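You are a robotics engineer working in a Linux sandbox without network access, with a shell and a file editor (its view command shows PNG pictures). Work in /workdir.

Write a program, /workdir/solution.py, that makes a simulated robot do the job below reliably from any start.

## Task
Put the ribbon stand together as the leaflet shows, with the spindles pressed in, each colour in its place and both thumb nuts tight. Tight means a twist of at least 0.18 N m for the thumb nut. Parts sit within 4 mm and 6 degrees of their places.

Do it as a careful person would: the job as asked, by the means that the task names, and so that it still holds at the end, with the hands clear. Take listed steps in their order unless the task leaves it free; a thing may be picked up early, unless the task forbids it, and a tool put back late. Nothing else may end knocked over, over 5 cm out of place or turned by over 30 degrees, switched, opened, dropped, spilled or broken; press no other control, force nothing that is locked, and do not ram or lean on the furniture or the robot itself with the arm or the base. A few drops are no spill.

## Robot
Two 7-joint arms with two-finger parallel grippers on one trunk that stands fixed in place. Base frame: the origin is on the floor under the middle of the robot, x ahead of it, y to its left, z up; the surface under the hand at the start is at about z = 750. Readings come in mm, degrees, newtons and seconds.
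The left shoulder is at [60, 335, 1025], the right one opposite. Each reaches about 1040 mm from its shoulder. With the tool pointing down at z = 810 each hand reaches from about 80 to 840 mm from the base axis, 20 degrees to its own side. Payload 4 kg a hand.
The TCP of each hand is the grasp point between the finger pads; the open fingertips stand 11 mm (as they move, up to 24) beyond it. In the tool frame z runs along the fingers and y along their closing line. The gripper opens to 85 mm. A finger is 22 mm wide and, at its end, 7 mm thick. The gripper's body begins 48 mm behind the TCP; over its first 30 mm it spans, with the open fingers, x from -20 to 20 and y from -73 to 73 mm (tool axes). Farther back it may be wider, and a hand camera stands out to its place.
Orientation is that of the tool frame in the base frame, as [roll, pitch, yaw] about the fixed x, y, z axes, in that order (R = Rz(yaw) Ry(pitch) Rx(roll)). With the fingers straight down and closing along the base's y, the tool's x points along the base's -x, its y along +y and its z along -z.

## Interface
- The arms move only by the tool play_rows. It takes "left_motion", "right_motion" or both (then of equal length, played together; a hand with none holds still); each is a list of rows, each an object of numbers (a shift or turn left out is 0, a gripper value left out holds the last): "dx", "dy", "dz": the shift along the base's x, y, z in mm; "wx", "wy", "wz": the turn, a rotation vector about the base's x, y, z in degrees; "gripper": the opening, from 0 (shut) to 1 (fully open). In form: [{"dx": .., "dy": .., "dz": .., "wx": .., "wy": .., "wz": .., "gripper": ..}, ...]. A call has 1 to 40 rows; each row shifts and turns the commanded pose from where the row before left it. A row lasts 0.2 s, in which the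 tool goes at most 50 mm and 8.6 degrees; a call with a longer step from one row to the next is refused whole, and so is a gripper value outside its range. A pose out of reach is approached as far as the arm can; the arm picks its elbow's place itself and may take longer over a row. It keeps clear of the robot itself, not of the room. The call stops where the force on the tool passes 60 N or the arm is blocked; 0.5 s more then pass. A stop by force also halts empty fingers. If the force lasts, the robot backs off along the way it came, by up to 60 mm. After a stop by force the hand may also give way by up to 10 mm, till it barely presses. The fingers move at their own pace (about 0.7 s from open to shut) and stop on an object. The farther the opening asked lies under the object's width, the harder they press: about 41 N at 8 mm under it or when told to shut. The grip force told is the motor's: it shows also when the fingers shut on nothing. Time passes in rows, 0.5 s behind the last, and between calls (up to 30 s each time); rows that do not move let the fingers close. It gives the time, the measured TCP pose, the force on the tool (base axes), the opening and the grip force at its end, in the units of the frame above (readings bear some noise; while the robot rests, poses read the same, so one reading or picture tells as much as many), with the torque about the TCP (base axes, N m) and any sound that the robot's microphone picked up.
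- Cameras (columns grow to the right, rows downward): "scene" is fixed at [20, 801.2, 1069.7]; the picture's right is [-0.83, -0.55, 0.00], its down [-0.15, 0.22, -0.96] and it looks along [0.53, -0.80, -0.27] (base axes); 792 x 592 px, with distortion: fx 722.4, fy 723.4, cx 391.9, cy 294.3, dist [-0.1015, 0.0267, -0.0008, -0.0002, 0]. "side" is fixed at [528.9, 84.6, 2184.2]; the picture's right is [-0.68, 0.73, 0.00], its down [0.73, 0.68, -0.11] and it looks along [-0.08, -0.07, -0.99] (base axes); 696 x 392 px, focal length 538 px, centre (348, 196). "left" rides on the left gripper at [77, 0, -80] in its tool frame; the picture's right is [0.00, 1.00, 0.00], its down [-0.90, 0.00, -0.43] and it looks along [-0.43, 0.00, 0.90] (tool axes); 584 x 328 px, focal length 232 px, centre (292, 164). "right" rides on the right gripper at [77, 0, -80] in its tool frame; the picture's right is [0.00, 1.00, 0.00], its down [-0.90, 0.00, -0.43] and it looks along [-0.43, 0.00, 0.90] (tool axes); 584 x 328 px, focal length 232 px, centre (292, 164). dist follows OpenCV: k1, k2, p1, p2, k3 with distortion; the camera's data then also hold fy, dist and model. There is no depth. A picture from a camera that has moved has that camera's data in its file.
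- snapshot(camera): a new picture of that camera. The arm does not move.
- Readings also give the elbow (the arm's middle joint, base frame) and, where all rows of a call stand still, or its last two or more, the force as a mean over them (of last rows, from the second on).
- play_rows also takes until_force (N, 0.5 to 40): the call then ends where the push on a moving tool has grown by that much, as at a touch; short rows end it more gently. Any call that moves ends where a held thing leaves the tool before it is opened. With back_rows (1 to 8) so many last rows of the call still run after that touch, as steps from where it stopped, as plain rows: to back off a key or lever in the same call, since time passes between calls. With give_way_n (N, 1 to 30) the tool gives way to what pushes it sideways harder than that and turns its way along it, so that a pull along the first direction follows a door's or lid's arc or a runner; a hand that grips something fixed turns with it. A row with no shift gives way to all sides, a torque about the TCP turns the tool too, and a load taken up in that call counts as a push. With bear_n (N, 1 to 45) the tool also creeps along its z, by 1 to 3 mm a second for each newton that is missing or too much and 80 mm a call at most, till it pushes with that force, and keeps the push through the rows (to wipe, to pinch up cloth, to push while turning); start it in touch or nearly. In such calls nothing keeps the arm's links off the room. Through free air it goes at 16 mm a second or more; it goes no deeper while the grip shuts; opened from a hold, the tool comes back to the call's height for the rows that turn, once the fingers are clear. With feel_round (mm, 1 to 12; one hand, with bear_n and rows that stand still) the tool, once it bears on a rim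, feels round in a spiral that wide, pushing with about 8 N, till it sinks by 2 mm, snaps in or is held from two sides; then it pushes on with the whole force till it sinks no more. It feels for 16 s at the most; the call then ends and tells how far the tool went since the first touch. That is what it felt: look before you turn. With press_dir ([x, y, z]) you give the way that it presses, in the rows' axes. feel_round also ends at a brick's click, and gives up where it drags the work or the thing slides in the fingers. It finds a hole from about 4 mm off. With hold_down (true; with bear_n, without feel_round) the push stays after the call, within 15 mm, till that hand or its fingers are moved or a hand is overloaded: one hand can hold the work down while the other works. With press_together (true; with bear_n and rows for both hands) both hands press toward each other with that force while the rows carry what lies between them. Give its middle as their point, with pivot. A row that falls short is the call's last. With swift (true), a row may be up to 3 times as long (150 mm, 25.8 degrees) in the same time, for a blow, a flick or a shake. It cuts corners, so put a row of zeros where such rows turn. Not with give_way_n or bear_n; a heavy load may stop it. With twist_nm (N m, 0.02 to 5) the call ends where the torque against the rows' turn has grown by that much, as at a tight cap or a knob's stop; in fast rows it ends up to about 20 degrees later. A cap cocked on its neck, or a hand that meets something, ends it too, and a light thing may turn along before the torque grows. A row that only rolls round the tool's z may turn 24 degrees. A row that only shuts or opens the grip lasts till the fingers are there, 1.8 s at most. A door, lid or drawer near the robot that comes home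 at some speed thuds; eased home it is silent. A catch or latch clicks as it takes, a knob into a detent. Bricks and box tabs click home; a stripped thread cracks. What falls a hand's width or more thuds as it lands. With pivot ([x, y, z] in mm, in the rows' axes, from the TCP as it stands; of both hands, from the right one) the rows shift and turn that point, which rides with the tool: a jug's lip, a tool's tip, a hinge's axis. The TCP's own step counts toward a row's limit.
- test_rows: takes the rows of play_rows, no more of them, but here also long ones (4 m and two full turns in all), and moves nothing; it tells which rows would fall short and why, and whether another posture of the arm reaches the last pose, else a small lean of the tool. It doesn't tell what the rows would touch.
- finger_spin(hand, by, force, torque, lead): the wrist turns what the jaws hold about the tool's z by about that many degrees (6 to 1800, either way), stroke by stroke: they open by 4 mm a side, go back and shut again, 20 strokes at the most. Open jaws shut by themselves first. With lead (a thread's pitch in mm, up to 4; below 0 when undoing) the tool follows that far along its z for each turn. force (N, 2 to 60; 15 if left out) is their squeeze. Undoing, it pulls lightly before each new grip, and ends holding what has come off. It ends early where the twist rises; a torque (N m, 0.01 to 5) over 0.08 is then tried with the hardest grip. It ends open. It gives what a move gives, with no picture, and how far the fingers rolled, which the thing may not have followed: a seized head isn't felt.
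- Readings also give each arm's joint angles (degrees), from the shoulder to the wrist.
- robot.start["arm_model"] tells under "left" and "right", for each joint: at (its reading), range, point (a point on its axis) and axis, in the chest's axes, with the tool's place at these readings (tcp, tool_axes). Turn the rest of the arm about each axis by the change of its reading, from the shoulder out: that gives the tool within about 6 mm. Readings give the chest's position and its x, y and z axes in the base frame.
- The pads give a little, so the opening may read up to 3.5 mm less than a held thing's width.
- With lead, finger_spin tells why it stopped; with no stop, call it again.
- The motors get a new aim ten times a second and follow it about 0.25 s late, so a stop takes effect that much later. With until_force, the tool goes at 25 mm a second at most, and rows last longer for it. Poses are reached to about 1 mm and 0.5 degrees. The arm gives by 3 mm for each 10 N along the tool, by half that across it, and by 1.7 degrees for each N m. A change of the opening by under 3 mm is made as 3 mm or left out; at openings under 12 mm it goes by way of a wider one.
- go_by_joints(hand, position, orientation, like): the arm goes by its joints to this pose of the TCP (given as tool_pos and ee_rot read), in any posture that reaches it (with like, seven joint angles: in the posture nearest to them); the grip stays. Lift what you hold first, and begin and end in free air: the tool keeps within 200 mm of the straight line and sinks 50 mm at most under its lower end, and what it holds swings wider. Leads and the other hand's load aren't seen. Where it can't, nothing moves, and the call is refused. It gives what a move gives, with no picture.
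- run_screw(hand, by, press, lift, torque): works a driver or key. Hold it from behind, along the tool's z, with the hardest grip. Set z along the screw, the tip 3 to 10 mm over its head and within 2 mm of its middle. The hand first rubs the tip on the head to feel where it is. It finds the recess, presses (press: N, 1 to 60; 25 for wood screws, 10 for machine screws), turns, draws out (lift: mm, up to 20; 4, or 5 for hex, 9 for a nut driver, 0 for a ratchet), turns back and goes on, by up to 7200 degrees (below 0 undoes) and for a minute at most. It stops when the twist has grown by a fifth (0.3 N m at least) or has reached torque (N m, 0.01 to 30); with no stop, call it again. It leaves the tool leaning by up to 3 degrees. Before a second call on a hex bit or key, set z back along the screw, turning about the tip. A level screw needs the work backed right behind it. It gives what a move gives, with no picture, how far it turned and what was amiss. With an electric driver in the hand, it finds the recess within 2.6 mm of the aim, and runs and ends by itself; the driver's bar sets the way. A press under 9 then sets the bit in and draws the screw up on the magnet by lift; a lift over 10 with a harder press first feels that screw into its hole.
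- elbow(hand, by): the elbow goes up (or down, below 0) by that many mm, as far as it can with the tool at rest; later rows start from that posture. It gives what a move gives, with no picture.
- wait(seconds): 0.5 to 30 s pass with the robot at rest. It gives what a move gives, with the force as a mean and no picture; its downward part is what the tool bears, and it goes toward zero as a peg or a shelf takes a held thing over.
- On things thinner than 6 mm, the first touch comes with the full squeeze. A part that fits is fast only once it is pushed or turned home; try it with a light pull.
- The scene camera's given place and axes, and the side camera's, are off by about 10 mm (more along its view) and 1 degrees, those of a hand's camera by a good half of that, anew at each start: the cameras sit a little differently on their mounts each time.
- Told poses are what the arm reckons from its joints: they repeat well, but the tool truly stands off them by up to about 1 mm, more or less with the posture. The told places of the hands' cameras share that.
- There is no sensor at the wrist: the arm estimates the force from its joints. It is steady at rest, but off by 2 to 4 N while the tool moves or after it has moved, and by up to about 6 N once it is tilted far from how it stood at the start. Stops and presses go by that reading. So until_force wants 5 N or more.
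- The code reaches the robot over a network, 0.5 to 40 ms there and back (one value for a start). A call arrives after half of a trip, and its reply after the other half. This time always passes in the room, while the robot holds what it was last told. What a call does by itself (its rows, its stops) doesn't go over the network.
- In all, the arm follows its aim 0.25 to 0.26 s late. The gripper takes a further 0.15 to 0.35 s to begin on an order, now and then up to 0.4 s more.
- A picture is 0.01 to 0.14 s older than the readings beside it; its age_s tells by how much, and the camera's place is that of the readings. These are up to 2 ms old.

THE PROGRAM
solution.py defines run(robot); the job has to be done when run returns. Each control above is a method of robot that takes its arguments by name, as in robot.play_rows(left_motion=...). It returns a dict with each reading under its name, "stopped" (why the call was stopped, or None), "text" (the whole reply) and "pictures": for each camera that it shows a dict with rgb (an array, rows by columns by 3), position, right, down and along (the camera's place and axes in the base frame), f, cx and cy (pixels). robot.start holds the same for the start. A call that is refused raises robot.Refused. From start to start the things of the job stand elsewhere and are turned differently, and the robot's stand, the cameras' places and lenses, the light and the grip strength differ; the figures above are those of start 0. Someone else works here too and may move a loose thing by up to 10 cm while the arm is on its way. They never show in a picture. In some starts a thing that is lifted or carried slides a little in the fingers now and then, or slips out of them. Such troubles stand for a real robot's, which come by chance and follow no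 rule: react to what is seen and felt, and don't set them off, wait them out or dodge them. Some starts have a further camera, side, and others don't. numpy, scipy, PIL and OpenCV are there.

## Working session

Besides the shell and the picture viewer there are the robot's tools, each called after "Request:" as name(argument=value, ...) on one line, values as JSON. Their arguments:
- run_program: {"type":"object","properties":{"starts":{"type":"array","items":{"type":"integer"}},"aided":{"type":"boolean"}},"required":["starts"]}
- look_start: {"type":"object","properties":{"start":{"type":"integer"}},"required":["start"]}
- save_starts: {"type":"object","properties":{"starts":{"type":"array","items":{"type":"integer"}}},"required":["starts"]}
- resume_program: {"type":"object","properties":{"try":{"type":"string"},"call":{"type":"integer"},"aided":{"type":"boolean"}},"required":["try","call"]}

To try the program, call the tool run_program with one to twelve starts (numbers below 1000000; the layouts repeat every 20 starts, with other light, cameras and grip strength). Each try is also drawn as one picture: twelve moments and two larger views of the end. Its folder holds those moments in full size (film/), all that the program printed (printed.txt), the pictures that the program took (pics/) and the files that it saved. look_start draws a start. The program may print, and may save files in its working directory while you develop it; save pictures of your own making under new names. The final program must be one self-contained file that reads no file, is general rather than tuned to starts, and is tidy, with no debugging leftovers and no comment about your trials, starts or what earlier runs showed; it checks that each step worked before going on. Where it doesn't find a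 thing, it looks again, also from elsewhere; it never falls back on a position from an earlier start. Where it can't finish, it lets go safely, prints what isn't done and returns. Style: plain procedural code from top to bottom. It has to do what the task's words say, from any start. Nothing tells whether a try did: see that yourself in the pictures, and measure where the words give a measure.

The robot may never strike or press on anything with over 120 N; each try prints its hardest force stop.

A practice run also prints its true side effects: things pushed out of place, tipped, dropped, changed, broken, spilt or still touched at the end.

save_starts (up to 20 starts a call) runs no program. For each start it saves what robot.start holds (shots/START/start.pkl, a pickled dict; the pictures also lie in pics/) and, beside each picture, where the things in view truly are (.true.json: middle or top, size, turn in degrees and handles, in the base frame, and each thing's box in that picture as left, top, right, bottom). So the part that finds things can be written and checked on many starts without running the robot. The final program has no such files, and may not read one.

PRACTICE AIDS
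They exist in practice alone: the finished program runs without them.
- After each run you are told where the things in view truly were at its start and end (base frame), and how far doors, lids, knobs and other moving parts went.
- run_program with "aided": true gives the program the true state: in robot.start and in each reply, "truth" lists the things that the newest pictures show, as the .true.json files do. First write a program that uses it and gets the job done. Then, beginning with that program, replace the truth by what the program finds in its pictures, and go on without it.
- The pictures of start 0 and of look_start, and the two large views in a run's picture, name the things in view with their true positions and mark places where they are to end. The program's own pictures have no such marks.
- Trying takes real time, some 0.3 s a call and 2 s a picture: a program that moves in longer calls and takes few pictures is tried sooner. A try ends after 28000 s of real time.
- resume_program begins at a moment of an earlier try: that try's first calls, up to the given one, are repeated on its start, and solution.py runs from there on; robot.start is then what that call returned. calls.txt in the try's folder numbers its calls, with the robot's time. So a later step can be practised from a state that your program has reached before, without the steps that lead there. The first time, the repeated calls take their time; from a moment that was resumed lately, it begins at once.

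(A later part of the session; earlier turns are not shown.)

```bash
cd /workdir && ls && wc -l src/*.py && cat build.sh && cat src/c_find.py
```

```text
build.sh
cal0.pkl
col.pkl
core.py
core_old.py
drops.py
e1.py
e2.py
e3.py
e4.py
e5.py
e6.py
e7.py
e8.py
e9.py
ed.py
exp_drop.py
exp_long.py
exp_mishap.py
lg.sh
lib0.py
lib1.py
lying.pkl
mont.py
mot.py
off.py
ov.sh
p1.py
p2.py
p3.py
ph1.pkl
ph1.txt
ph2.pkl
ph2.txt
pics
runs
searches.py
sec.sh
shots
solution.py
src
src_015
src_017
src_019
src_020
src_021
start0
sv.py
t1.py
t10.py
t11.py
t12.py
t13.py
t14.py
t15.py
t16.py
t17.py
t18.py
t19.py
t2.py
t20.py
t21.py
t22.py
t23.py
t24.py
t25.py
t26.py
t27.py
t28.py
t29.py
t3.py
t30.py
t31.py
t32.py
t33.py
t34.py
t35.py
t36.py
t37.py
t38.py
t39.py
t4.py
t40.py
t41.py
t42.py
t43.py
t44.py
t5.py
t50.py
t51.py
t52.py
t53.py
t54.py
t55.py
t56.py
t57.py
t58.py
t59.py
t6.py
t60.py
t61.py
t62.py
t63.py
t64.py
t65.py
t66.py
t67.py
t68.py
t69.py
t7.py
t70.py
t71.py
t72.py
t73.py
t8.py
t80.py
t81.py
t82.py
t83.py
t84.py
t85.py
t86.py
t87.py
t9.py
t90.py
t91.py
t92.py
t93.py
tilted.pkl
tr.py
v
vz.py
  178 src/a_geom.py
  367 src/b_vision.py
  235 src/c_find.py
  172 src/d_move.py
  168 src/e_plan.py
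  466 src/f_job.py
   71 src/z_dev.py
 1657 total
#!/bin/bash
cd /workdir; cat src/[a-y]_*.py > core.py
if [ "$1" = dev ]; then cat core.py src/z_dev.py > solution.py; fi
if [ "$1" = final ]; then cp core.py solution.py; fi


# ---------------------------------------------------------------- finding things

# The ranges of hue, saturation and brightness of each spool's label, taken relative to the flange beside it.
LABELS = dict(
    white=((-60, 300), (0, .13), (.98, 1.25)), black=((-60, 300), (0, .22), (.1, .48)), pink=((-48, -10), (.14, .5), (.7, 1.1)),
    red=((-9, 8), (.45, .85), (.55, 1.05)), brown=((10, 34), (.25, .65), (.3, .8)), orange=((14, 44), (.35, .9), (.8, 1.1)),
    yellow=((44, 68), (.2, .85), (.85, 1.1)), green=((110, 155), (.28, .7), (.4, .9)), blue=((208, 238), (.38, .85), (.6, 1.05)),
    purple=((252, 288), (.3, .7), (.4, .95)))
LEAST_QUALITY = dict(stand=.4, bar=.45, guide=.5, spindle=.45, nut=.42, white=.35)


def spool_colour(thing, views):
    """The colour of the spool whose top lies where this thing's top does, or None if there is none."""
    circles = [np.r_[0, 0, SPOOL_HEIGHTS[thing['kind']]] + radius * ring(0, 0, 0, 1, .2)[:, :3] for radius in (24.8, 18.5, 3)]
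    circles = [thing['at'] + circle @ thing['axes'].T for circle in circles]
    ratios = []
    for view in views:
        flange, label, hole = (sample(view['rgb'], project(view, circle)) for circle in circles)
        shown = [visible(circle, view, known_things([thing])) for circle in circles]
        both = shown[0] & shown[1]
        if both.mean() > .3:
            cream = np.median(flange[both], 0)
            has_hole = shown[2].mean() < .3 or thing['state'] == 'placed' or np.percentile(hole[shown[2]], 30) < .6 * cream.mean()
            if has_hole and cream.min() > max(60, .68 * cream.max()):
                ratios.append(np.median(label[both] / (flange[both] + 1), 0))
    if not ratios:
        return None
    hue, saturation, brightness = colorsys.rgb_to_hsv(*np.median(ratios, 0))
    tint = ((hue * 360 + 60) % 360 - 60, saturation, brightness)
    return next((colour for colour, ranges in LABELS.items() if all(a <= x <= b for x, (a, b) in zip(tint, ranges))), None)


def looks_right(thing, views, expected=False):
    """Whether a fitted thing has edges and colours enough to be the real one. Where it is expected, less will do."""
    kind = thing['kind']
    if thing['quality'] < LEAST_QUALITY.get(kind, .45) - .12 * (expected and not is_upright(thing)) or thing['seen'] < 20:
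        return False
    if kind in LABELS:
        colour = spool_colour(thing, views)
        return colour == kind or (colour is None and thing['quality'] > (.55 - .12 * expected if is_lying(thing) else .6 if expected else 1))
    probes = dict(stand=rectangle(0, 0, BASE_TOP, 48, 138), bar=rectangle(0, 0, 12, 10, 138), guide=rectangle(0, 0, 40, 1, 65),
                  nut=ring(0, 0, 14.3, 10), spindle=ring(0, 0, 119, 1))[kind]
    shown = colours_at(thing, probes, views)
    tints = [np.median(colours, 0) + 1 for colours in shown]
    if kind in ('stand', 'bar'):
        return any(r > g > b and b < .8 * r for r, g, b in tints)
    if kind == 'nut':
        return any(b < .88 * min(r, g) and r > .95 * g for r, g, b in tints)
    return all(tint.min() > .6 * tint.max() for tint in tints) or kind == 'spindle'


def floor_under(thing, views):
    """The height of what a loose round thing stands on: the green table or a grey tray."""
    form = SHAPES[thing['kind']]
    shown = colours_at(thing, ring(0, 0, 0, max(rod[2] for rod in form['rods']) + 4), views)
    green = np.mean([np.mean(c[:, 2] < .75 * c[:, 1]) for c in shown]) if shown else 0
    return TABLE if green > .6 else TRAY


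def settle(thing, views, kind, floor):
    """Refits a found thing as this kind on this floor, with its top on the same line of sight."""
    top = thing['at'] + UP * SHAPES[thing['kind']]['edges'][:, 2].max()
    height = SHAPES[kind]['edges'][:, 2].max()
    places = [unproject(view, project(view, top), floor + height) for view in views if visible(top[None], view, [])[0]]
    thing.update(kind=kind, at=np.r_[np.mean(places or [top], 0)[:2], floor])
    thing['quality'], thing['seen'] = fit([thing], views, flat_moves(thing), 3)


def find_spools(views, region, found):
    """Adds the upright spools in the region to those found so far, keeping the best seen one of each colour."""
    for thing in candidates('red', views, region, 9, [TRAY + 3]) + candidates('white', views, region, 9, [TRAY]):
        colour = spool_colour(thing, views) if thing['quality'] > .25 else None
        if colour and (colour == 'white') == (thing['kind'] == 'white'):
            settle(thing, views, colour, TRAY)
            if floor_under(thing, views) == TABLE:
                settle(thing, views, colour, TABLE)
            if looks_right(thing, views) and (colour not in found or weight(thing) > weight(found[colour])):
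                found[colour] = thing
    return found


def find(kind, views, region, floors=None):
    """The upright things of a kind in the region that aren't known yet, the likeliest first."""
    if kind in SPOOL_HEIGHTS and not floors:
        return [found for colour, found in find_spools(views, region, {}).items() if colour == kind]
    found = candidates(kind, views, region, 2 if kind == 'stand' else 10, floors or [TABLE if kind in ('stand', 'bar') else TRAY])
    for thing in found:
        if kind == 'nut' and thing['quality'] > .25 and floor_under(thing, views) == TABLE:
            settle(thing, views, kind, TABLE)
    return likeliest(found, views)


def find_fallen(kind, views, region):
    """The things of a kind in the region that lean, lie or stand on the stand's base, the likeliest first."""
    found = find(kind, views, region, [TABLE + BASE_TOP])
    if kind == 'spindle':
        found += lying_spindles(views, region)
    elif not SHAPES[kind]['boxes']:
        found += candidates(kind, views, region, 6, TRAY + height_of(kind) / 2 + np.array([5, 15, 25, 35]), (10, 28, 46, 64))
        found += candidates(kind, views, region, 20, [TRAY + 27], [90]) if kind in SPOOL_HEIGHTS else []
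    return likeliest(found, views)


def likeliest(found, views):
    """Those of the found things that look right, the best fitting first. None may lie in a known thing, in the table, or so
    far behind the stand that it may be a drawing on the leaflet."""
    known = [middle_of(thing) for thing in known_things()]
    found = [thing for thing in found if middle_of(thing)[0] < things['stand'].get('at', WORKSPACE[1:])[0] + 185]
    found = [thing for thing in found if all(np.linalg.norm((middle_of(thing) - middle) * [1, 1, .6]) > 15 for middle in known)]
    return sorted((thing for thing in found if bottom_and_top(thing)[0] > TABLE - 7 and looks_right(thing, views)), key=weight, reverse=True)


def around(point, reach):
    return (max(WORKSPACE[0], point[0] - reach), min(WORKSPACE[1], point[0] + reach),
            max(WORKSPACE[2], point[1] - reach), min(WORKSPACE[3], point[1] + reach))


def note(thing, found):
    thing.update(at=found['at'], axes=found['axes'], quality=found['quality'], state='loose')


def find_again(thing, views):
    """A list with the thing as the views show it about where it was last seen, or an empty one."""
    if 'at' not in thing:
        return []
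    trial = dict(thing)
    trial['quality'], trial['seen'] = fit([trial], views, flat_moves(trial), 4)
    return [trial] if looks_right(trial, views, expected=True) else []


def spot(thing, views, region):
    """Finds a loose thing in the views: where it was last seen, or else upright in the region. Returns whether it did."""
    thing['state'] = 'lost'
    for found in (find_again(thing, views) or find(thing['kind'], views, region))[:1]:
        note(thing, found)
    return thing['state'] == 'loose'


def spot_stand(views):
    """Finds the stand, with all that is on it, in the views. Returns whether it did."""
    stand = things['stand']
    group = [stand] + [thing for thing in things.values() if thing['state'] == 'placed']
    before, slides = dict(stand), SLIDES[:2] + [(0, 0, .5, 0, 0, 0)]

    def set_stand(place):
        stand.update(at=np.r_[place['at'][:2], TABLE], axes=place['axes'])
        for thing in group[1:]:
            thing.update(seated(thing))

    def fit_stand(place, span, least_seen):
        set_stand(place)
        quality, seen = fit(group, views, slides + flat_moves(stand)[2:], span)
        return quality * (seen > least_seen), seen, dict(stand)

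    quality, seen, best = fit_stand(before, 4, 40)
    turn = wrapped(heading(best['axes'][:, 0]) - heading(before['axes'][:, 0]))
    if quality < .42:
        for thing in group:
            thing['state'] = 'lost'
        places = candidates('stand', views, around(before['at'], 280), 3, [TABLE])
        places = [place for place in places if np.linalg.norm(place['at'] - before['at']) < 130]
        for thing in group:
            thing['state'] = 'loose' if thing is stand else 'placed'
        quality, seen, best = max((fit_stand(place, 3, 100) for place in places), key=lambda entry: entry[0], default=(0, 0, None))
    elif abs(turn) < 2.5:  # The less a picture shows of the stand, the less it tells about a small turn.
        set_stand(dict(best, axes=about_z(-turn / (1 + (seen / 400) ** 2)) @ best['axes']))
        fit(group, views, slides, 1)
        best = dict(stand)
    set_stand(before if quality < .42 else best)
    return quality >= .42


def fit_in_hand(thing, view, freedoms, span, slide=0, swing=0):
    """A copy of a held thing, slid down and swung in the fingers as given, then fitted to the view with these freedoms."""
    tool = tool_axes(view['pose'])
    pinch, turn = view['pose'][:3] + tool[:, 2] * 12, Rotation.from_rotvec(tool[:, 1] * swing, degrees=True).as_matrix()
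    arm = turn @ (thing['at'] - pinch) - slide * UP
    trial = dict(thing, at=pinch + arm, axes=turn @ thing['axes'])
    size = max(60, np.linalg.norm(SHAPES[thing['kind']]['edges'][:, :3], axis=1).max())
    ways = dict(level=np.r_[np.cross(tool[:, 1], UP), 0, 0, 0], slide=np.r_[UP, 0, 0, 0],
                swing=np.r_[np.cross(tool[:, 1], arm), tool[:, 1]] / size)
    moves = [ways[freedom] for freedom in freedoms]
    sideways = [np.r_[tool[:, 1], 0, 0, 0], np.r_[np.cross(UP, arm), UP] / size / 2][:1 + is_long(thing)]
    fit([trial], [view], moves, span)
    trial['quality'], trial['seen'] = fit([trial], [view], moves + sideways, 1)
    return dict(trial, grip=((trial['at'] - view['pose'][:3]) @ tool, tool.T @ trial['axes']))


def spot_in_hand(thing, view):
    """Measures how a held thing sits between the fingers. It is only taken to have slid or swung if that fits clearly better."""
    thing['state'], most_slide = 'lost', 28 if thing['kind'] == 'spindle' else GRIPS[thing['kind']][2] - 1
    best = fit_in_hand(thing, view, ['level' if view['pose'][4] < STEEP_LEAN else 'slide'], 4)
    slid = [fit_in_hand(thing, view, ['slide'], 3, slide) for slide in range(3, most_slide, 6)]
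    swings = range(-21, 22, 7) if best['quality'] < .35 or thing['shifted'] else [0] * is_long(thing)
    for trials in slid, [fit_in_hand(thing, view, ['level', 'slide', 'swing'], 8, 0, swing) for swing in swings]:
        trial = max(trials, key=lambda trial: trial['quality'] * trial['seen'], default=best)
        change = max(abs(trial['at'][2] - best['at'][2]), math.degrees(Rotation.from_matrix(trial['axes'].T @ best['axes']).magnitude()))
        gain = (trial['quality'] * trial['seen'] - best['quality'] * best['seen']) / max(1, trial['seen'], best['seen'])
        clear = change > 2.5 and gain > .08 if thing['shifted'] else change > 4 and gain > .15
        if clear and thing['at'][2] - trial['at'][2] < most_slide:
            best = dict(trial, shifted=True)
    thing.update(best if best['quality'] > .35 else {}, state='held')
    return best['quality'] > .35


def calibrate(hand, views):
    """Corrects the camera's mount till the spools stand at the same places in all views. Returns the misfit left."""
    offset, axes = state['mount'][hand]
    sightings = []
    for view in views:
        for thing in candidates('red', [view], WORKSPACE, 7, [TRAY + 3]):
            quality, seen = fit([thing], [view], SLIDES, 1)
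            quality, seen = fit([thing], [view], SLIDES, 0)
            colour = spool_colour(thing, [view]) if quality > .55 and seen > 90 else None
            top = (thing['at'] + UP * SPOOL_HEIGHTS['red'] - view['eye']) @ view['axes']
            if colour not in (None, 'white') and np.linalg.norm(top) < 420:
                sightings.append((view, colour, top, TRAY + SPOOL_HEIGHTS[colour]))
    colours = np.array([s[1] for s in sightings])
    if len(sightings) < len(set(colours)) + 5:
        return math.inf

    def misfit(x):
        state['mount'][hand] = offset + x[:3], axes @ Rotation.from_rotvec(x[3:], degrees=True).as_matrix()
        for view in views:
            place_camera(view, *state['mount'][hand])
        tops = [view['eye'] + view['axes'] @ top for view, _, top, _ in sightings]
        places = np.array([unproject(view, project(view, top), z)[:2] for (view, _, _, z), top in zip(sightings, tops)])
        places -= [places[colours == colour].mean(0) for colour in colours]
        heights = np.array([top[2] - s[3] for s, top in zip(sightings, tops)])
        return np.r_[places.ravel(), heights / 10, x[:3] / 20, x[3:] / 2]

    correction = least_squares(misfit, np.zeros(6), loss='soft_l1', f_scale=.4).x
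    return float(np.median(np.abs(misfit(correction)[:2 * len(sightings)])))
```

```bash
cd /workdir && cat src/a_geom.py src/b_vision.py
```

```text
"""Puts the ribbon stand together with two arms and their hand cameras.

Lengths are in mm, angles in degrees. A hand's pose is [x, y, z, yaw, lean, roll]: yaw is the side its camera is
on, and lean tips the fingers toward that side. A thing is a dict with its kind, the middle of its foot (at), its
axes and its state (loose, lost, held or placed).
"""
import colorsys
import functools
import itertools
import math

import cv2
import numpy as np
from scipy.optimize import least_squares
from scipy.spatial.transform import Rotation

HANDS = ('left', 'right')
UP = np.array([0., 0., 1.])
TABLE, TRAY = 750., 754.
WORKSPACE = (260, 900, -540, 680)
LEAST_LEAN, STEEP_LEAN, MOST_LEAN = -37, 40, 66

# The stand's x points from the guide to the spindles, its y to the leaflet's left.
BASE_TOP, POST_TOP, STUD_TOP = 20.5, 115., 137.
SPINDLE_X, SPINDLE_YS, POST_YS, GUIDE_X, CHANNEL_YS = 18., (82., 0., -82.), (132., -132.), -42., (105.3, -105.3)
SPINDLE_FOOT, COLLAR_TOP = 7., 24.
STACKS = (('white', 'red', 'pink'), ('yellow', 'green', 'purple'), ('black', 'orange', 'blue', 'brown'))
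SPOOL_HEIGHTS = dict(white=42, yellow=28, black=21, red=21, green=28, orange=21, pink=21, purple=28, blue=21, brown=21)

state = {'aim': {}, 'mount': {}, 'working': None, 'snaps': 0, 'cups': []}
things = {}


# ---------------------------------------------------------------- shapes

def polyline(corners, spacing=4.):
    """Rows of a point and its tangent along a closed polygon."""
    corners = np.array(corners, float)
    rows = []
    for a, b in zip(corners, np.roll(corners, -1, 0)):
        length = np.linalg.norm(b - a)
        n = max(1, int(length / spacing))
        rows += [np.r_[a + (b - a) * (i + .5) / n, (b - a) / length] for i in range(n)]
    return np.array(rows)


def ring(x, y, z, radius, spacing=3.5):
    """Rows of a point and its tangent along a level circle."""
    a = np.linspace(0, 2 * np.pi, max(16, int(2 * np.pi * radius / spacing)), endpoint=False)
    return np.c_[x + radius * np.cos(a), y + radius * np.sin(a), z + 0 * a, -np.sin(a), np.cos(a), 0 * a]


def rectangle(x, y, z, hx, hy):
    return polyline([(x - hx, y - hy, z), (x + hx, y - hy, z), (x + hx, y + hy, z), (x - hx, y + hy, z)])


def shape(edges, rods=(), boxes=(), flanks=(), rims=()):
    """A kind of thing. Its bulk is rods (x, y, radius, foot, top) and boxes (x, y, half x, half y, foot, top). What shows
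    of it is sharp edges, round flanks (x, y, radius at the foot and at the top, foot, top) and thin rims (radius, foot, top)."""
    return dict(edges=np.vstack(edges), rods=rods, boxes=boxes, flanks=flanks, rims=rims)


def build_shapes():
    posts = [(SPINDLE_X, y, radius, foot, top) for y in POST_YS for radius, foot, top in ((8, BASE_TOP, POST_TOP), (3, POST_TOP, STUD_TOP))]
    comb = [(-110, 0), (-110, 40)]
    for y in (-82, 0, 82):
        comb += [(y - 13, 40), (y - 13, 16), (y + 13, 16), (y + 13, 40)]
    comb += [(110, 40), (110, 0)]
    shapes = dict(
        stand=shape([rectangle(0, 0, BASE_TOP, 55, 145)] + [ring(SPINDLE_X, y, BASE_TOP, 6.2) for y in SPINDLE_YS]
                    + [ring(SPINDLE_X, y, POST_TOP, 8) for y in POST_YS] + [rectangle(GUIDE_X, y, 34, 8.2, 9.2) for y in CHANNEL_YS],
                    rods=posts, boxes=[(0, 0, 55, 145, 0, BASE_TOP)] + [(GUIDE_X, y, 8.2, 9.2, BASE_TOP, 34) for y in CHANNEL_YS],
                    flanks=[(x, y, radius, radius, foot, top) for x, y, radius, foot, top in posts]),
        spindle=shape([ring(0, 0, 0, 6), ring(0, 0, 119, 3)],
                      rods=[(0, 0, 6, 0, 110), (0, 0, 4.5, 110, 114), (0, 0, 3, 114, 119), (0, 0, 11, 14, 17)],
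                      flanks=[(0, 0, 6, 6, 0, 14), (0, 0, 6, 6, 17, 110), (0, 0, 6, 3, 110, 119)], rims=[(11, 14, 17)]),
        guide=shape([polyline([(x, y, z) for y, z in comb]) for x in (-4, 4)]
                    + [[(x, y, z, 1, 0, 0) for y, z in comb for x in np.arange(-2.5, 3)]],
                    boxes=[(0, 0, 4, 110, 0, 16)] + [(0, y, 4, half, 14, 40) for y, half in ((-102.5, 7.5), (-41, 28), (41, 28), (102.5, 7.5))]),
        bar=shape([rectangle(0, 0, 12, 14, 145)] + [ring(0, y, 12, 7) for y in SPINDLE_YS] + [ring(0, y, 12, 3.6) for y in POST_YS],
                  boxes=[(0, 0, 14, 145, 0, 12)]),
        nut=shape([ring(0, 0, 14.3, 3.6), ring(0, 0, 14.3, 13)], rods=[(0, 0, 13, 6, 14.3), (0, 0, 6, 0, 6)]),
        cup=shape([ring(0, 0, 14, 10)], rods=[(0, 0, 10, 0, 14)]))
    for colour, height in SPOOL_HEIGHTS.items():
        radii = (6.4, 28) if colour == 'white' else (6.4, 9.2, 21.6, 28)
        shapes[colour] = shape([ring(0, 0, height, radius) for radius in radii], rods=[(0, 0, 28, 0, height)])
        shapes[colour]['lying'] = shape([ring(0, 0, z, radius) for z in (0, height) for radius in (6.4, 28)],
                                        rods=[(0, 0, 26, 0, height)], flanks=[(0, 0, 26, 26, 2, height - 2)])
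    return shapes


SHAPES = build_shapes()


def about_z(angle):
    return Rotation.from_euler('z', angle, degrees=True).as_matrix()


def tipped(angle):
    """The axes of a thing whose top is tipped toward x by this angle."""
    return Rotation.from_euler('y', angle, degrees=True).as_matrix()


def tilt_of(thing):
    return math.degrees(math.acos(np.clip(thing['axes'][2, 2], -1, 1)))


def height_of(kind):
    return SHAPES[kind]['edges'][:, 2].max()


def middle_of(thing):
    return thing['at'] + thing['axes'][:, 2] * height_of(thing['kind']) / 2


def solids(thing):
    """The convex parts of a thing, each given by points on it."""
    form = SHAPES[thing['kind']]
    parts = [[rectangle(x, y, z, hx, hy) for z in ends] for x, y, hx, hy, *ends in form['boxes']]
    parts += [[ring(x, y, z, radius) for z in ends] for x, y, radius, *ends in form['rods']]
    return [np.vstack(part)[:, :3] @ thing['axes'].T + thing['at'] for part in parts]


def bottom_and_top(thing):
    heights = np.vstack(solids(thing))[:, 2]
    return heights.min(), heights.max()


def is_long(thing):
    return bool(SHAPES[thing['kind']]['boxes'])


def is_upright(thing):
    return tilt_of(thing) < 5


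def is_lying(thing):
    return tilt_of(thing) > 75


def looks_of(thing):
    """The shape by which a thing shows, as it stands or lies."""
    form = SHAPES[thing['kind']]
    return form.get('lying', form) if is_lying(thing) else form


def heading(vector):
    return math.degrees(math.atan2(vector[1], vector[0]))


def wrapped(angle):
    return (angle + 180) % 360 - 180


def tool_axes(pose):
    return Rotation.from_euler('ZXY', [pose[3], pose[5], -pose[4]], degrees=True).as_matrix() @ np.diag([1., -1., -1.])


def fingertip(opening):
    """How far the fingertips stand beyond the TCP."""
    return math.sqrt(57.15 ** 2 - (opening / 2 - 5.5) ** 2) - 32.9


def gripper_parts(opening):
    """The gripper as convex outlines in the tool's y and z, each with its extent along x."""
    pad, tip = opening / 2, fingertip(opening)
    swing = math.radians(34) - math.asin((pad - 5.5) / 57.15)
    knuckle_y, knuckle_z = 30.6 + 31.8 * math.cos(swing), -83 + 31.8 * math.sin(swing)
    finger = [(pad, tip), (pad + 7, tip), (pad + 12, tip - 5), (pad + 30, tip - 48), (pad, tip - 38)]
    outer = [(pad + 1, tip - 38), (pad + 14, tip - 38), (pad + 30, tip - 48), (knuckle_y + 6, knuckle_z + 4),
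             (knuckle_y + 4, knuckle_z - 7), (26, -90)]
    inner = [(pad + 2, tip - 39), (pad + 14, tip - 41), (pad + 14, tip - 49), (18, -82), (6, -82), (6, -72)]
    parts = [([(side * y, z) for y, z in outline], -half, half)
             for side in (-1, 1) for outline, half in ((finger, 11), (outer, 13), (inner, 20))]
    for half_y, z0, z1, x0, x1 in ((22, -48, -80, -20, 20), (40, -76, -200, -40, 40), (28, -74, -120, -60, -28),
                                   (46, -68, -115, 40, 100), (40, -200, -355, -48, 48)):
        parts.append(([(-half_y, z0), (half_y, z0), (half_y, z1), (-half_y, z1)], x0, x1))
    return parts


# ---------------------------------------------------------------- seeing

def make_view(hand, picture, pose, opening):
    """A picture with its camera's place and a mask of what the gripper leaves free."""
    rgb = picture['rgb']
    if picture.get('dist') is not None:
        lens = np.array([[picture['f'], 0, picture['cx']], [0, picture.get('fy', picture['f']), picture['cy']], [0, 0, 1]])
        rgb = cv2.undistort(rgb, lens, np.array(picture['dist'], float), None, np.array([lens[0], [0, picture['f'], picture['cy']], lens[2]]))
    view = dict(hand=hand, pose=pose, rgb=cv2.GaussianBlur(rgb.astype(np.float32), (0, 0), .6), f=picture['f'],
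                centre=np.array([picture['cx'], picture['cy']]) - .5)
    place_camera(view, *state['mount'][hand])
    fingers = [np.array([(x, y, z) for y, z in outline for x in (x0, x1)]) @ tool_axes(pose).T + pose[:3]
               for outline, x0, x1 in gripper_parts(opening)[:7]]
    view['free'] = cv2.erode(left_free(view, fingers), np.ones((3, 7), np.uint8))
    view['free'][:3] = view['free'][-3:] = view['free'][:, :3] = view['free'][:, -3:] = 0
    return view


def left_free(view, covers):
    """A mask of the picture without these convex solids, each given by points."""
    free = np.ones(view['rgb'].shape[:2], np.float32)
    for points in covers:
        if ((points - view['eye']) @ view['axes'][:, 2]).min() > 1:
            cv2.fillConvexPoly(free, cv2.convexHull(project(view, points).round().astype(np.int32)), 0)
    return free


def place_camera(view, offset, axes):
    tool = tool_axes(view['pose'])
    view['eye'], view['axes'] = view['pose'][:3] + tool @ offset, tool @ axes


def project(view, points):
    q = (points - view['eye']) @ view['axes']
    return q[..., :2] / np.maximum(q[..., 2:], 1) * view['f'] + view['centre']


def unproject(view, pixel, z):
    ray = view['axes'] @ np.r_[(pixel - view['centre']) / view['f'], 1]
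    return view['eye'] + ray * (z - view['eye'][2]) / ray[2]


def sample(image, pixels, border=cv2.BORDER_CONSTANT):
    flat = pixels.astype(np.float32).reshape(len(pixels), -1, 2)
    values = cv2.remap(image, flat, None, cv2.INTER_LINEAR, borderMode=border)
    return values.reshape(pixels.shape[:-1] + image.shape[2:])


def contour(thing, eye):
    """Points on a thing's edges and round outlines as seen from the eye, and their tangents."""
    form, eye = looks_of(thing), (eye - thing['at']) @ thing['axes']
    rows = [form['edges']]
    for radius, foot, top in form['rims']:
        rim = ring(0, 0, top, radius, 1.7)
        rim[(rim[:, :2] @ eye[:2] > radius ** 2) == (eye[2] > top), 2] = foot
        rows.append(rim)
    for x, y, foot_radius, top_radius, foot, top in form['flanks']:
        slope, toward = (top_radius - foot_radius) / (top - foot), math.atan2(eye[1] - y, eye[0] - x)
        spread = math.acos(np.clip((foot_radius + slope * (eye[2] - foot)) / (math.hypot(eye[0] - x, eye[1] - y) + 1e-6), -1, 1))
        if .8 < spread < 2.6:
            rises = np.linspace(1.5, top - foot - 1.5, max(5, int((top - foot) / 4)))[:, None]
            for a in (toward - spread, toward + spread):
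                outward = np.array([math.cos(a), math.sin(a), 0])
                rows.append(np.hstack([[x, y, foot] + outward * foot_radius + rises * (UP + slope * outward), 0 * rises + UP + slope * outward]))
        elif slope:
            rows.append(ring(x, y, foot, foot_radius))
    rows = np.vstack(rows)
    return rows[:, :3] @ thing['axes'].T + thing['at'], rows[:, 3:] @ thing['axes'].T


def hidden(points, eye, blockers):
    """Which points lie behind or inside one of the blockers."""
    blocked = np.zeros(len(points), bool)
    for thing in blockers:
        form = looks_of(thing)
        start, rays = (eye - thing['at']) @ thing['axes'], (points - eye) @ thing['axes'] + 1e-9
        parts = [(x, y, r, r, foot, top, True) for x, y, r, foot, top in form['rods']] + [box + (False,) for box in form['boxes']]
        for x, y, hx, hy, foot, top, is_round in parts:
            middle, half = np.array([x, y, (foot + top) / 2]) - start, np.array([hx, hy, (top - foot) / 2]) - .4
            near, far = (middle - half * np.sign(rays)) / rays, (middle + half * np.sign(rays)) / rays
            enter, leave = near.max(1), np.minimum(far.min(1), 1)
            if is_round:
                square = (rays[:, :2] ** 2).sum(1)
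                closest = rays[:, :2] @ middle[:2] / square
                chord = np.sqrt(np.maximum(0, closest ** 2 - (middle[:2] @ middle[:2] - half[0] ** 2) / square))
                enter, leave = np.maximum(enter, closest - chord), np.minimum(leave, closest + chord)
            blocked |= enter < leave
    return blocked


def visible(points, view, blockers):
    return (sample(view['free'], project(view, points)) > .99) & ~hidden(points, view['eye'], blockers)


def known_things(group=()):
    return list(group) + [t for t in things.values() if t['state'] != 'lost' and not any(t is g for g in group)]


def edge_profiles(group, views, moves, reach):
    """For each visible contour point: how far the moves shift it across its edge, and the edge strength along there."""
    shifts, strengths = [], []
    offsets = np.arange(-reach - 1, reach + 1.01, .25)
    for view in views:
        points, tangents = map(np.vstack, zip(*(contour(thing, view['eye']) for thing in group)))
        keep = visible(points, view, known_things(group))
        along = project(view, points + tangents) - project(view, points)
        keep &= np.linalg.norm(along, axis=1) > .25 * view['f'] / np.linalg.norm(points - view['eye'], axis=1)
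        if not keep.any():
            continue
        points, along = points[keep], along[keep] / np.linalg.norm(along[keep], axis=1, keepdims=True)
        pixels, across = project(view, points), along[:, ::-1] * [1, -1]
        shifts.append(np.stack([((project(view, points + m[:3] + np.cross(m[3:], points - group[0]['at'])) - pixels) * across).sum(1)
                                for m in moves], 1))
        line = pixels[:, None] + across[:, None] * offsets[:, None]
        colours = sum(sample(view['rgb'], line + along[:, None] * s, cv2.BORDER_REPLICATE) for s in (-1, 0, 1)) / 3
        strength = np.linalg.norm(colours[:, 6:] - colours[:, :-6], axis=2)
        strengths.append(strength * (sample(view['free'], line[:, 3:-3]) > .5))
    if not shifts:
        return np.zeros((0, len(moves))), None, None
    return np.vstack(shifts), np.vstack(strengths), offsets[3:-3]


def displace(group, move):
    turn, pivot = Rotation.from_rotvec(move[3:]).as_matrix(), group[0]['at']
    for thing in group:
        thing['at'], thing['axes'] = pivot + turn @ (thing['at'] - pivot) + move[:3], turn @ thing['axes']


def edge_peaks(strength, offsets):
    """The offset of each profile's nearest clear peak, and its weight."""
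    inner = strength[:, 1:-1]
    peaks = inner * ((inner >= strength[:, :-2]) & (inner > strength[:, 2:]))
    i = (np.sqrt(peaks) * np.exp(-(offsets[1:-1] / 1.8) ** 2)).argmax(1)
    before, top, after = (strength[np.arange(len(i)), i + k] for k in range(3))
    fine = np.clip((after - before) / (2 * (2 * top - before - after) + 1e-6), -.5, .5)
    found = peaks[np.arange(len(i)), i]
    return offsets[i + 1] + .25 * fine, found ** 2 / (found ** 2 + 10 ** 2)


def fit(group, views, moves, span):
    """Moves a rigid group of things by up to span units of each move till its contour lies on the edges in the views.

    Returns the share of the visible contour that has an edge under it, and the number of contour points seen."""
    moves = np.array(moves, float)
    shifts, strength, offsets = edge_profiles(group, views, moves, 3)
    if len(shifts) < 12:
        return 0., 0
    total = np.zeros(len(moves))
    if span:
        reach = min(60, math.ceil(np.abs(shifts).sum(1).max() * span)) + 2
        shifts, strength, offsets = edge_profiles(group, views, moves, reach)
        crest = np.maximum(0, strength - cv2.blur(strength, (25, 1)))
        crest = cv2.GaussianBlur(crest / (crest + 8), (0, 0), sigmaX=2, sigmaY=.01)
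        steps = np.linspace(-span, span, 2 * min(10, math.ceil(span * 1.5)) + 1)
        trials = np.array(list(itertools.product(steps, repeat=len(moves))))
        some = np.arange(0, len(shifts), 1 + len(shifts) // 400)
        index = np.clip(((trials @ shifts[some].T - offsets[0]) * 4).round().astype(int), 0, len(offsets) - 1)
        total = trials[(crest[some, index].mean(1) - .01 * np.linalg.norm(trials, axis=1) / span).argmax()]
        displace(group, total @ moves)
    for _ in range(3):
        shifts, strength, offsets = edge_profiles(group, views, moves, 3)
        if len(shifts) < 12:
            return 0., 0
        found, weight = edge_peaks(strength, offsets)
        step = np.zeros(len(moves))
        for scale in (1.5, 1., .7, .5, .5):
            w = weight / (1 + ((found - shifts @ step) / scale) ** 2)
            step = np.linalg.solve(shifts.T @ (shifts * w[:, None]) + .5 * np.eye(len(moves)), shifts.T @ (w * found) - .1 * total)
        displace(group, step @ moves)
        total = total + step
    return float(np.mean(weight * np.exp(-((found - shifts @ step) / .9) ** 2))), len(found)


SLIDES = [(1, 0, 0, 0, 0, 0), (0, 1, 0, 0, 0, 0), (0, 0, 3, 0, 0, 0)]


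def turn_about(thing, axis, point):
    """The move that turns a thing about an axis through a point, so that its ends go about 1 mm."""
    size = max(25, np.linalg.norm(SHAPES[thing['kind']]['edges'][:, :3] @ thing['axes'].T + thing['at'] - point, axis=1).max())
    return np.r_[np.cross(axis, thing['at'] - point), axis] / size


def flat_moves(thing):
    """Sliding on a level surface and, unless the thing stands upright and is round, turning on it."""
    return SLIDES[:2] + [turn_about(thing, UP, middle_of(thing))] * (is_long(thing) or not is_upright(thing))


def fit_freely(thing, views, span):
    """Fits a round thing that may lie at any height and tilt, and notes how well it fits."""
    for reach in (span, span / 2) * (span > 0) + (0,):
        tips = [turn_about(thing, axis, middle_of(thing)) for axis in thing['axes'].T[:2]]
        rise = [(0, 0, 1.5, 0, 0, 0)]
        if reach:
            fit([thing], views, rise + tips, reach)
            fit([thing], views, rise + SLIDES[:2], reach)
    thing['quality'], thing['seen'] = fit([thing], views, rise + SLIDES[:2] + tips, 0)


def weight(found):
    """How much speaks for a fitted thing."""
    return found['quality'] * found['seen'] ** .3


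def level_grid(region, z, cell):
    x, y = np.meshgrid(np.arange(region[0], region[1], cell), np.arange(region[2], region[3], cell), indexing='ij')
    return np.stack([x, y, np.full_like(x, z, float)], -1)


def edge_field(view, grid):
    """The edges of a view laid on a level grid, as vectors of twice their direction, and where the view shows the grid."""
    pixels = project(view, grid)
    colours = cv2.GaussianBlur(sample(view['rgb'], pixels, cv2.BORDER_REPLICATE), (0, 0), .5)
    free = cv2.erode(sample(view['free'], pixels), np.ones((3, 3)))
    gx, gy = cv2.Sobel(colours, -1, 0, 1, scale=.25), cv2.Sobel(colours, -1, 1, 0, scale=.25)
    xx, yy, xy = (gx * gx).sum(2), (gy * gy).sum(2), (gx * gy).sum(2)
    return np.dstack([yy - xx, -2 * xy]) * (free / (xx + yy + 25 ** 2))[..., None], free


def doubled(tangents):
    return np.stack([tangents[..., 0] ** 2 - tangents[..., 1] ** 2, 2 * tangents[..., 0] * tangents[..., 1]], -1)


def upright_rod_scores(views, region, cell, thing):
    """How much each place of the region looks like an upright spindle."""
    total, seen, heights = 0, 0, thing['at'][2] + np.arange(35, 115, 15)
    for view, z in itertools.product(views, heights):
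        grid = level_grid(region, z, cell)
        field, free = edge_field(view, grid)
        away = grid[..., :2] - view['eye'][:2]
        distance = np.linalg.norm(away, axis=2, keepdims=True) + 1e-6
        cells, side = (grid[..., 1::-1] - grid[0, 0, 1::-1]) / cell, away / distance * [1, -1] * 6 / cell
        sides = [(sample(field, cells + s * side) * doubled(away / distance)).sum(2) for s in (-1, 1)]
        free = free * (distance[..., 0] > 15)
        total, seen = total + np.minimum(*sides) * free, seen + free
    return total / (seen + .15 * len(views) * len(heights)), 0 * total


def outline_scores(views, region, cell, thing):
    """How much each place of the region looks like the thing from above, at the best turn, and that turn."""
    turns = range(0, 180, 2) if is_long(thing) else range(0, 360, 15) if tilt_of(thing) else [0]
    points, tangents = contour(thing, thing['at'] + 5000 * UP)
    level_part = np.linalg.norm(tangents[:, :2], axis=1)
    keep = ~hidden(points, thing['at'] + 5000 * UP, [thing]) & (level_part > .5)
    points, tangents = points[keep], tangents[keep] / level_part[keep, None]
    half = int(np.linalg.norm(points[:, :2], axis=1).max() / cell) + 2
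    levels = (points[:, 2] / 6).round()
    levels = [levels == level for level in set(levels) if (levels == level).mean() > (.05 if tilt_of(thing) else .15)]
    fields = []
    for level in levels:
        layers, free = zip(*(edge_field(view, level_grid(region, points[level, 2].mean(), cell)) for view in views))
        fields.append(cv2.GaussianBlur(sum(layers) / np.maximum(1, sum(free))[..., None], (0, 0), .5))
    scores = np.zeros((len(turns),) + fields[0].shape[:2], np.float32)
    for (i, turn), (level, field) in itertools.product(enumerate(turns), list(zip(levels, fields))):
        kernel = np.zeros((2 * half + 1, 2 * half + 1, 2), np.float32)
        cells = ((points[level] @ about_z(turn).T)[:, :2] / cell).round().astype(int) + half
        np.add.at(kernel, tuple(cells.T), doubled(tangents[level] @ about_z(turn).T))
        scores[i] += sum(cv2.filter2D(field[..., k], -1, kernel[..., k], borderType=cv2.BORDER_CONSTANT) for k in (0, 1))
    return scores.max(0) / sum(level.sum() for level in levels), np.array(turns)[scores.argmax(0)]


def candidates(kind, views, region, count, heights, tilts=(0,)):
    """The places in the region where a thing of this kind fits the views best, at one of the heights and tilts.

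    The height is that of an upright thing's foot, or of a tilted thing's middle."""
    cell, models, scores, turns = 2.5 if SHAPES[kind]['boxes'] else 1.5, [], [], []
    for z, tilt in itertools.product(heights, tilts):
        model = dict(kind=kind, at=z * UP - tipped(tilt)[:, 2] * height_of(kind) / 2 * (tilt > 0), axes=tipped(tilt), state='loose')
        score, turn = (upright_rod_scores if kind == 'spindle' else outline_scores)(views, region, cell, model)
        grid = level_grid(region, z + (12 if tilt else 2), cell).reshape(-1, 3)
        taken = hidden(grid, grid.mean(0) + 50000 * UP, known_things()).reshape(score.shape)
        score[cv2.dilate(taken.astype(np.uint8), np.ones((7, 7))) > 0] = -1
        models, scores, turns = models + [model], scores + [score], turns + [turn]
    best, found = np.max(scores, 0), []
    while len(found) < count and best.max() > .08:
        i, j = np.unravel_index(best.argmax(), best.shape)
        k = np.argmax([score[i, j] for score in scores])
        trials = []
        for flip in (0, 180) if kind == 'stand' else (0,):
            turn = about_z(turns[k][i, j] + flip)
            thing = dict(models[k], at=turn @ models[k]['at'] + [region[0] + i * cell, region[2] + j * cell, 0], axes=turn @ models[k]['axes'])
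            if tilt_of(thing):
                fit_freely(thing, views, 4)
            else:
                thing['quality'], thing['seen'] = fit([thing], views, flat_moves(thing), 10 if kind in ('guide', 'spindle') else 4)
            trials.append(dict(thing, score=best[i, j]))
        found += trials
        cv2.circle(best, (int(j), int(i)), int(18 / cell), -1, -1)
    return found


def tones(view):
    """A view as lightness, yellowness and a mask of what neither the gripper nor a known thing on the table covers."""
    covers = [solid for thing in known_things() for solid in solids(thing)[thing['kind'] == 'stand':]]
    rgb = view['rgb'] + 12
    light = rgb.mean(2)
    return np.dstack([2 * np.log(light), 2.5 * (rgb[..., :2].mean(2) - rgb[..., 2]) / light, view['free'] * left_free(view, covers)])


def rod_contrast(views, rods, spacing):
    """How much each rod (its middle, and its heading and slope in degrees) stands out as a grey band of a spindle's size."""
    turn, slope = np.radians(rods[:, 3:].T)
    axis = np.c_[np.cos(turn) * np.cos(slope), np.sin(turn) * np.cos(slope), np.sin(slope)]
    stations, total, seen = np.arange(spacing / 2 - 72, 72, spacing), 0, 0
    for view in views:
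        across = np.cross(axis, rods[:, :3] - view['eye'])
        across = project(view, rods[:, :3] + across / np.linalg.norm(across, axis=1, keepdims=True)) - project(view, rods[:, :3])
        line = project(view, rods[:, None, :3] + stations[:, None] * axis[:, None])
        light, yellow, free = sample(view['tones'], line[:, :, None] + np.c_[[-10, -3.5, 0, 3.5, 10]] * across[:, None, None]).T
        sides = [np.minimum(1, np.abs(light[1:4] - light[k]) * np.clip(1.6 - yellow[k], .3, 1) + np.maximum(0, yellow[k] - yellow[1:4]))
                 for k in (0, 4)]
        grey, alike = np.clip(2 - 1.6 * np.abs(yellow[1:4].mean(0)), 0, 1), np.clip(1.2 - .7 * np.abs(yellow[0] - yellow[4]), .4, 1)
        shown = free.min(0) > .9
        total, seen = total + np.mean(sides, 1).min(0) * grey * alike * shown, seen + shown
    return np.where(np.abs(stations) < 60, 1, -1) @ (total / np.maximum(seen, 2.5)) * spacing / 120


def lying_spindles(views, region):
    """The places in the region where a lying spindle fits the views best."""
    views, dice, found = [dict(view, tones=tones(view)) for view in views], np.random.default_rng(0), []
    rods = dice.uniform([region[0], region[2], TABLE + 7, 0, -8], [region[1], region[3], TABLE + 35, 180, 8], (200000, 5))
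    scores = np.concatenate([rod_contrast(views, some, 12) for some in np.split(rods, 20)])
    for _ in range(14):
        rod = rods[scores.argmax()]
        scores[(np.linalg.norm((rods - rod)[:, :2], axis=1) < 35) & (np.abs(wrapped(2 * (rods - rod)[:, 3])) < 40)] = -1
        spread = dice.normal(size=(500, 5)) * [14, 3, 8, 4, 9]
        trials = rod + np.c_[spread[:, :3] @ about_z(rod[3]).T, spread[:, 3:]]
        for _ in range(6):
            best = trials[np.argsort(-rod_contrast(views, trials, 4))[:40]]
            trials = dice.multivariate_normal(best.mean(0), 1.6 * np.cov(best.T), 250)
        rod = best.mean(0)
        for flip in (0, 180):
            axes = about_z(rod[3]) @ tipped(90 - rod[4] + flip)
            for back in height_of('spindle') / 2 + np.array([-18, 0, 18]):
                found.append(dict(kind='spindle', at=rod[:3] - axes[:, 2] * back, axes=axes, state='loose'))
                fit(found[-1:], views, [np.r_[axes[:, 2], 0, 0, 0]], 10)
                fit_freely(found[-1], views, 0)
    for rough, floor in itertools.product(sorted(found, key=weight)[-8:], (TABLE, TRAY, TRAY + 7, TABLE + BASE_TOP - 5)):
        axes = about_z(heading(rough['axes'][:, 2])) @ tipped(93)  # Its shadow may have drawn the fit off: lay it flat.
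        found.append(dict(rough, at=np.r_[rough['at'][:2], floor + 12], axes=axes))
        fit(found[-1:], views, flat_moves(found[-1]), 8)
        fit_freely(found[-1], views, 2)
    return found


def bare_places(views):
    """The roomiest places on the near half of the green table, away from its edges and from all that is on it."""
    grid, green, seen = level_grid((260, things['stand']['at'][0] + 50, -720, 850), TABLE + 1, 5), 0, 0
    for view in views:
        (r, g, b), free = np.moveaxis(sample(view['rgb'], project(view, grid)), 2, 0), sample(view['free'], project(view, grid))
        green, seen = green + free * (b < .75 * g) * (r < 1.15 * g), seen + free
    taken = hidden(grid.reshape(-1, 3) + 8 * UP, grid.mean((0, 1)) + 50000 * UP, known_things()).reshape(seen.shape)
    bare = cv2.medianBlur(((green > .4 * seen) & ~taken).astype(np.uint8), 3)
    room, places = 5 * cv2.distanceTransform(np.pad(bare, 1), cv2.DIST_L2, 5)[1:-1, 1:-1], []
    while room.max() > 50:
        i, j = np.unravel_index(room.argmax(), room.shape)
        places.append(grid[i, j] - UP)
        cv2.circle(room, (int(j), int(i)), 16, 0, -1)
    return places


def colours_at(thing, local_points, views):
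    """The colours that the views show at these points of a thing, view by view."""
    points = np.array(local_points, float)[:, :3] @ thing['axes'].T + thing['at']
    shown = [(view, visible(points, view, known_things([thing]))) for view in views]
    return [sample(view['rgb'], project(view, points[keep])) for view, keep in shown if keep.mean() > .3]
```

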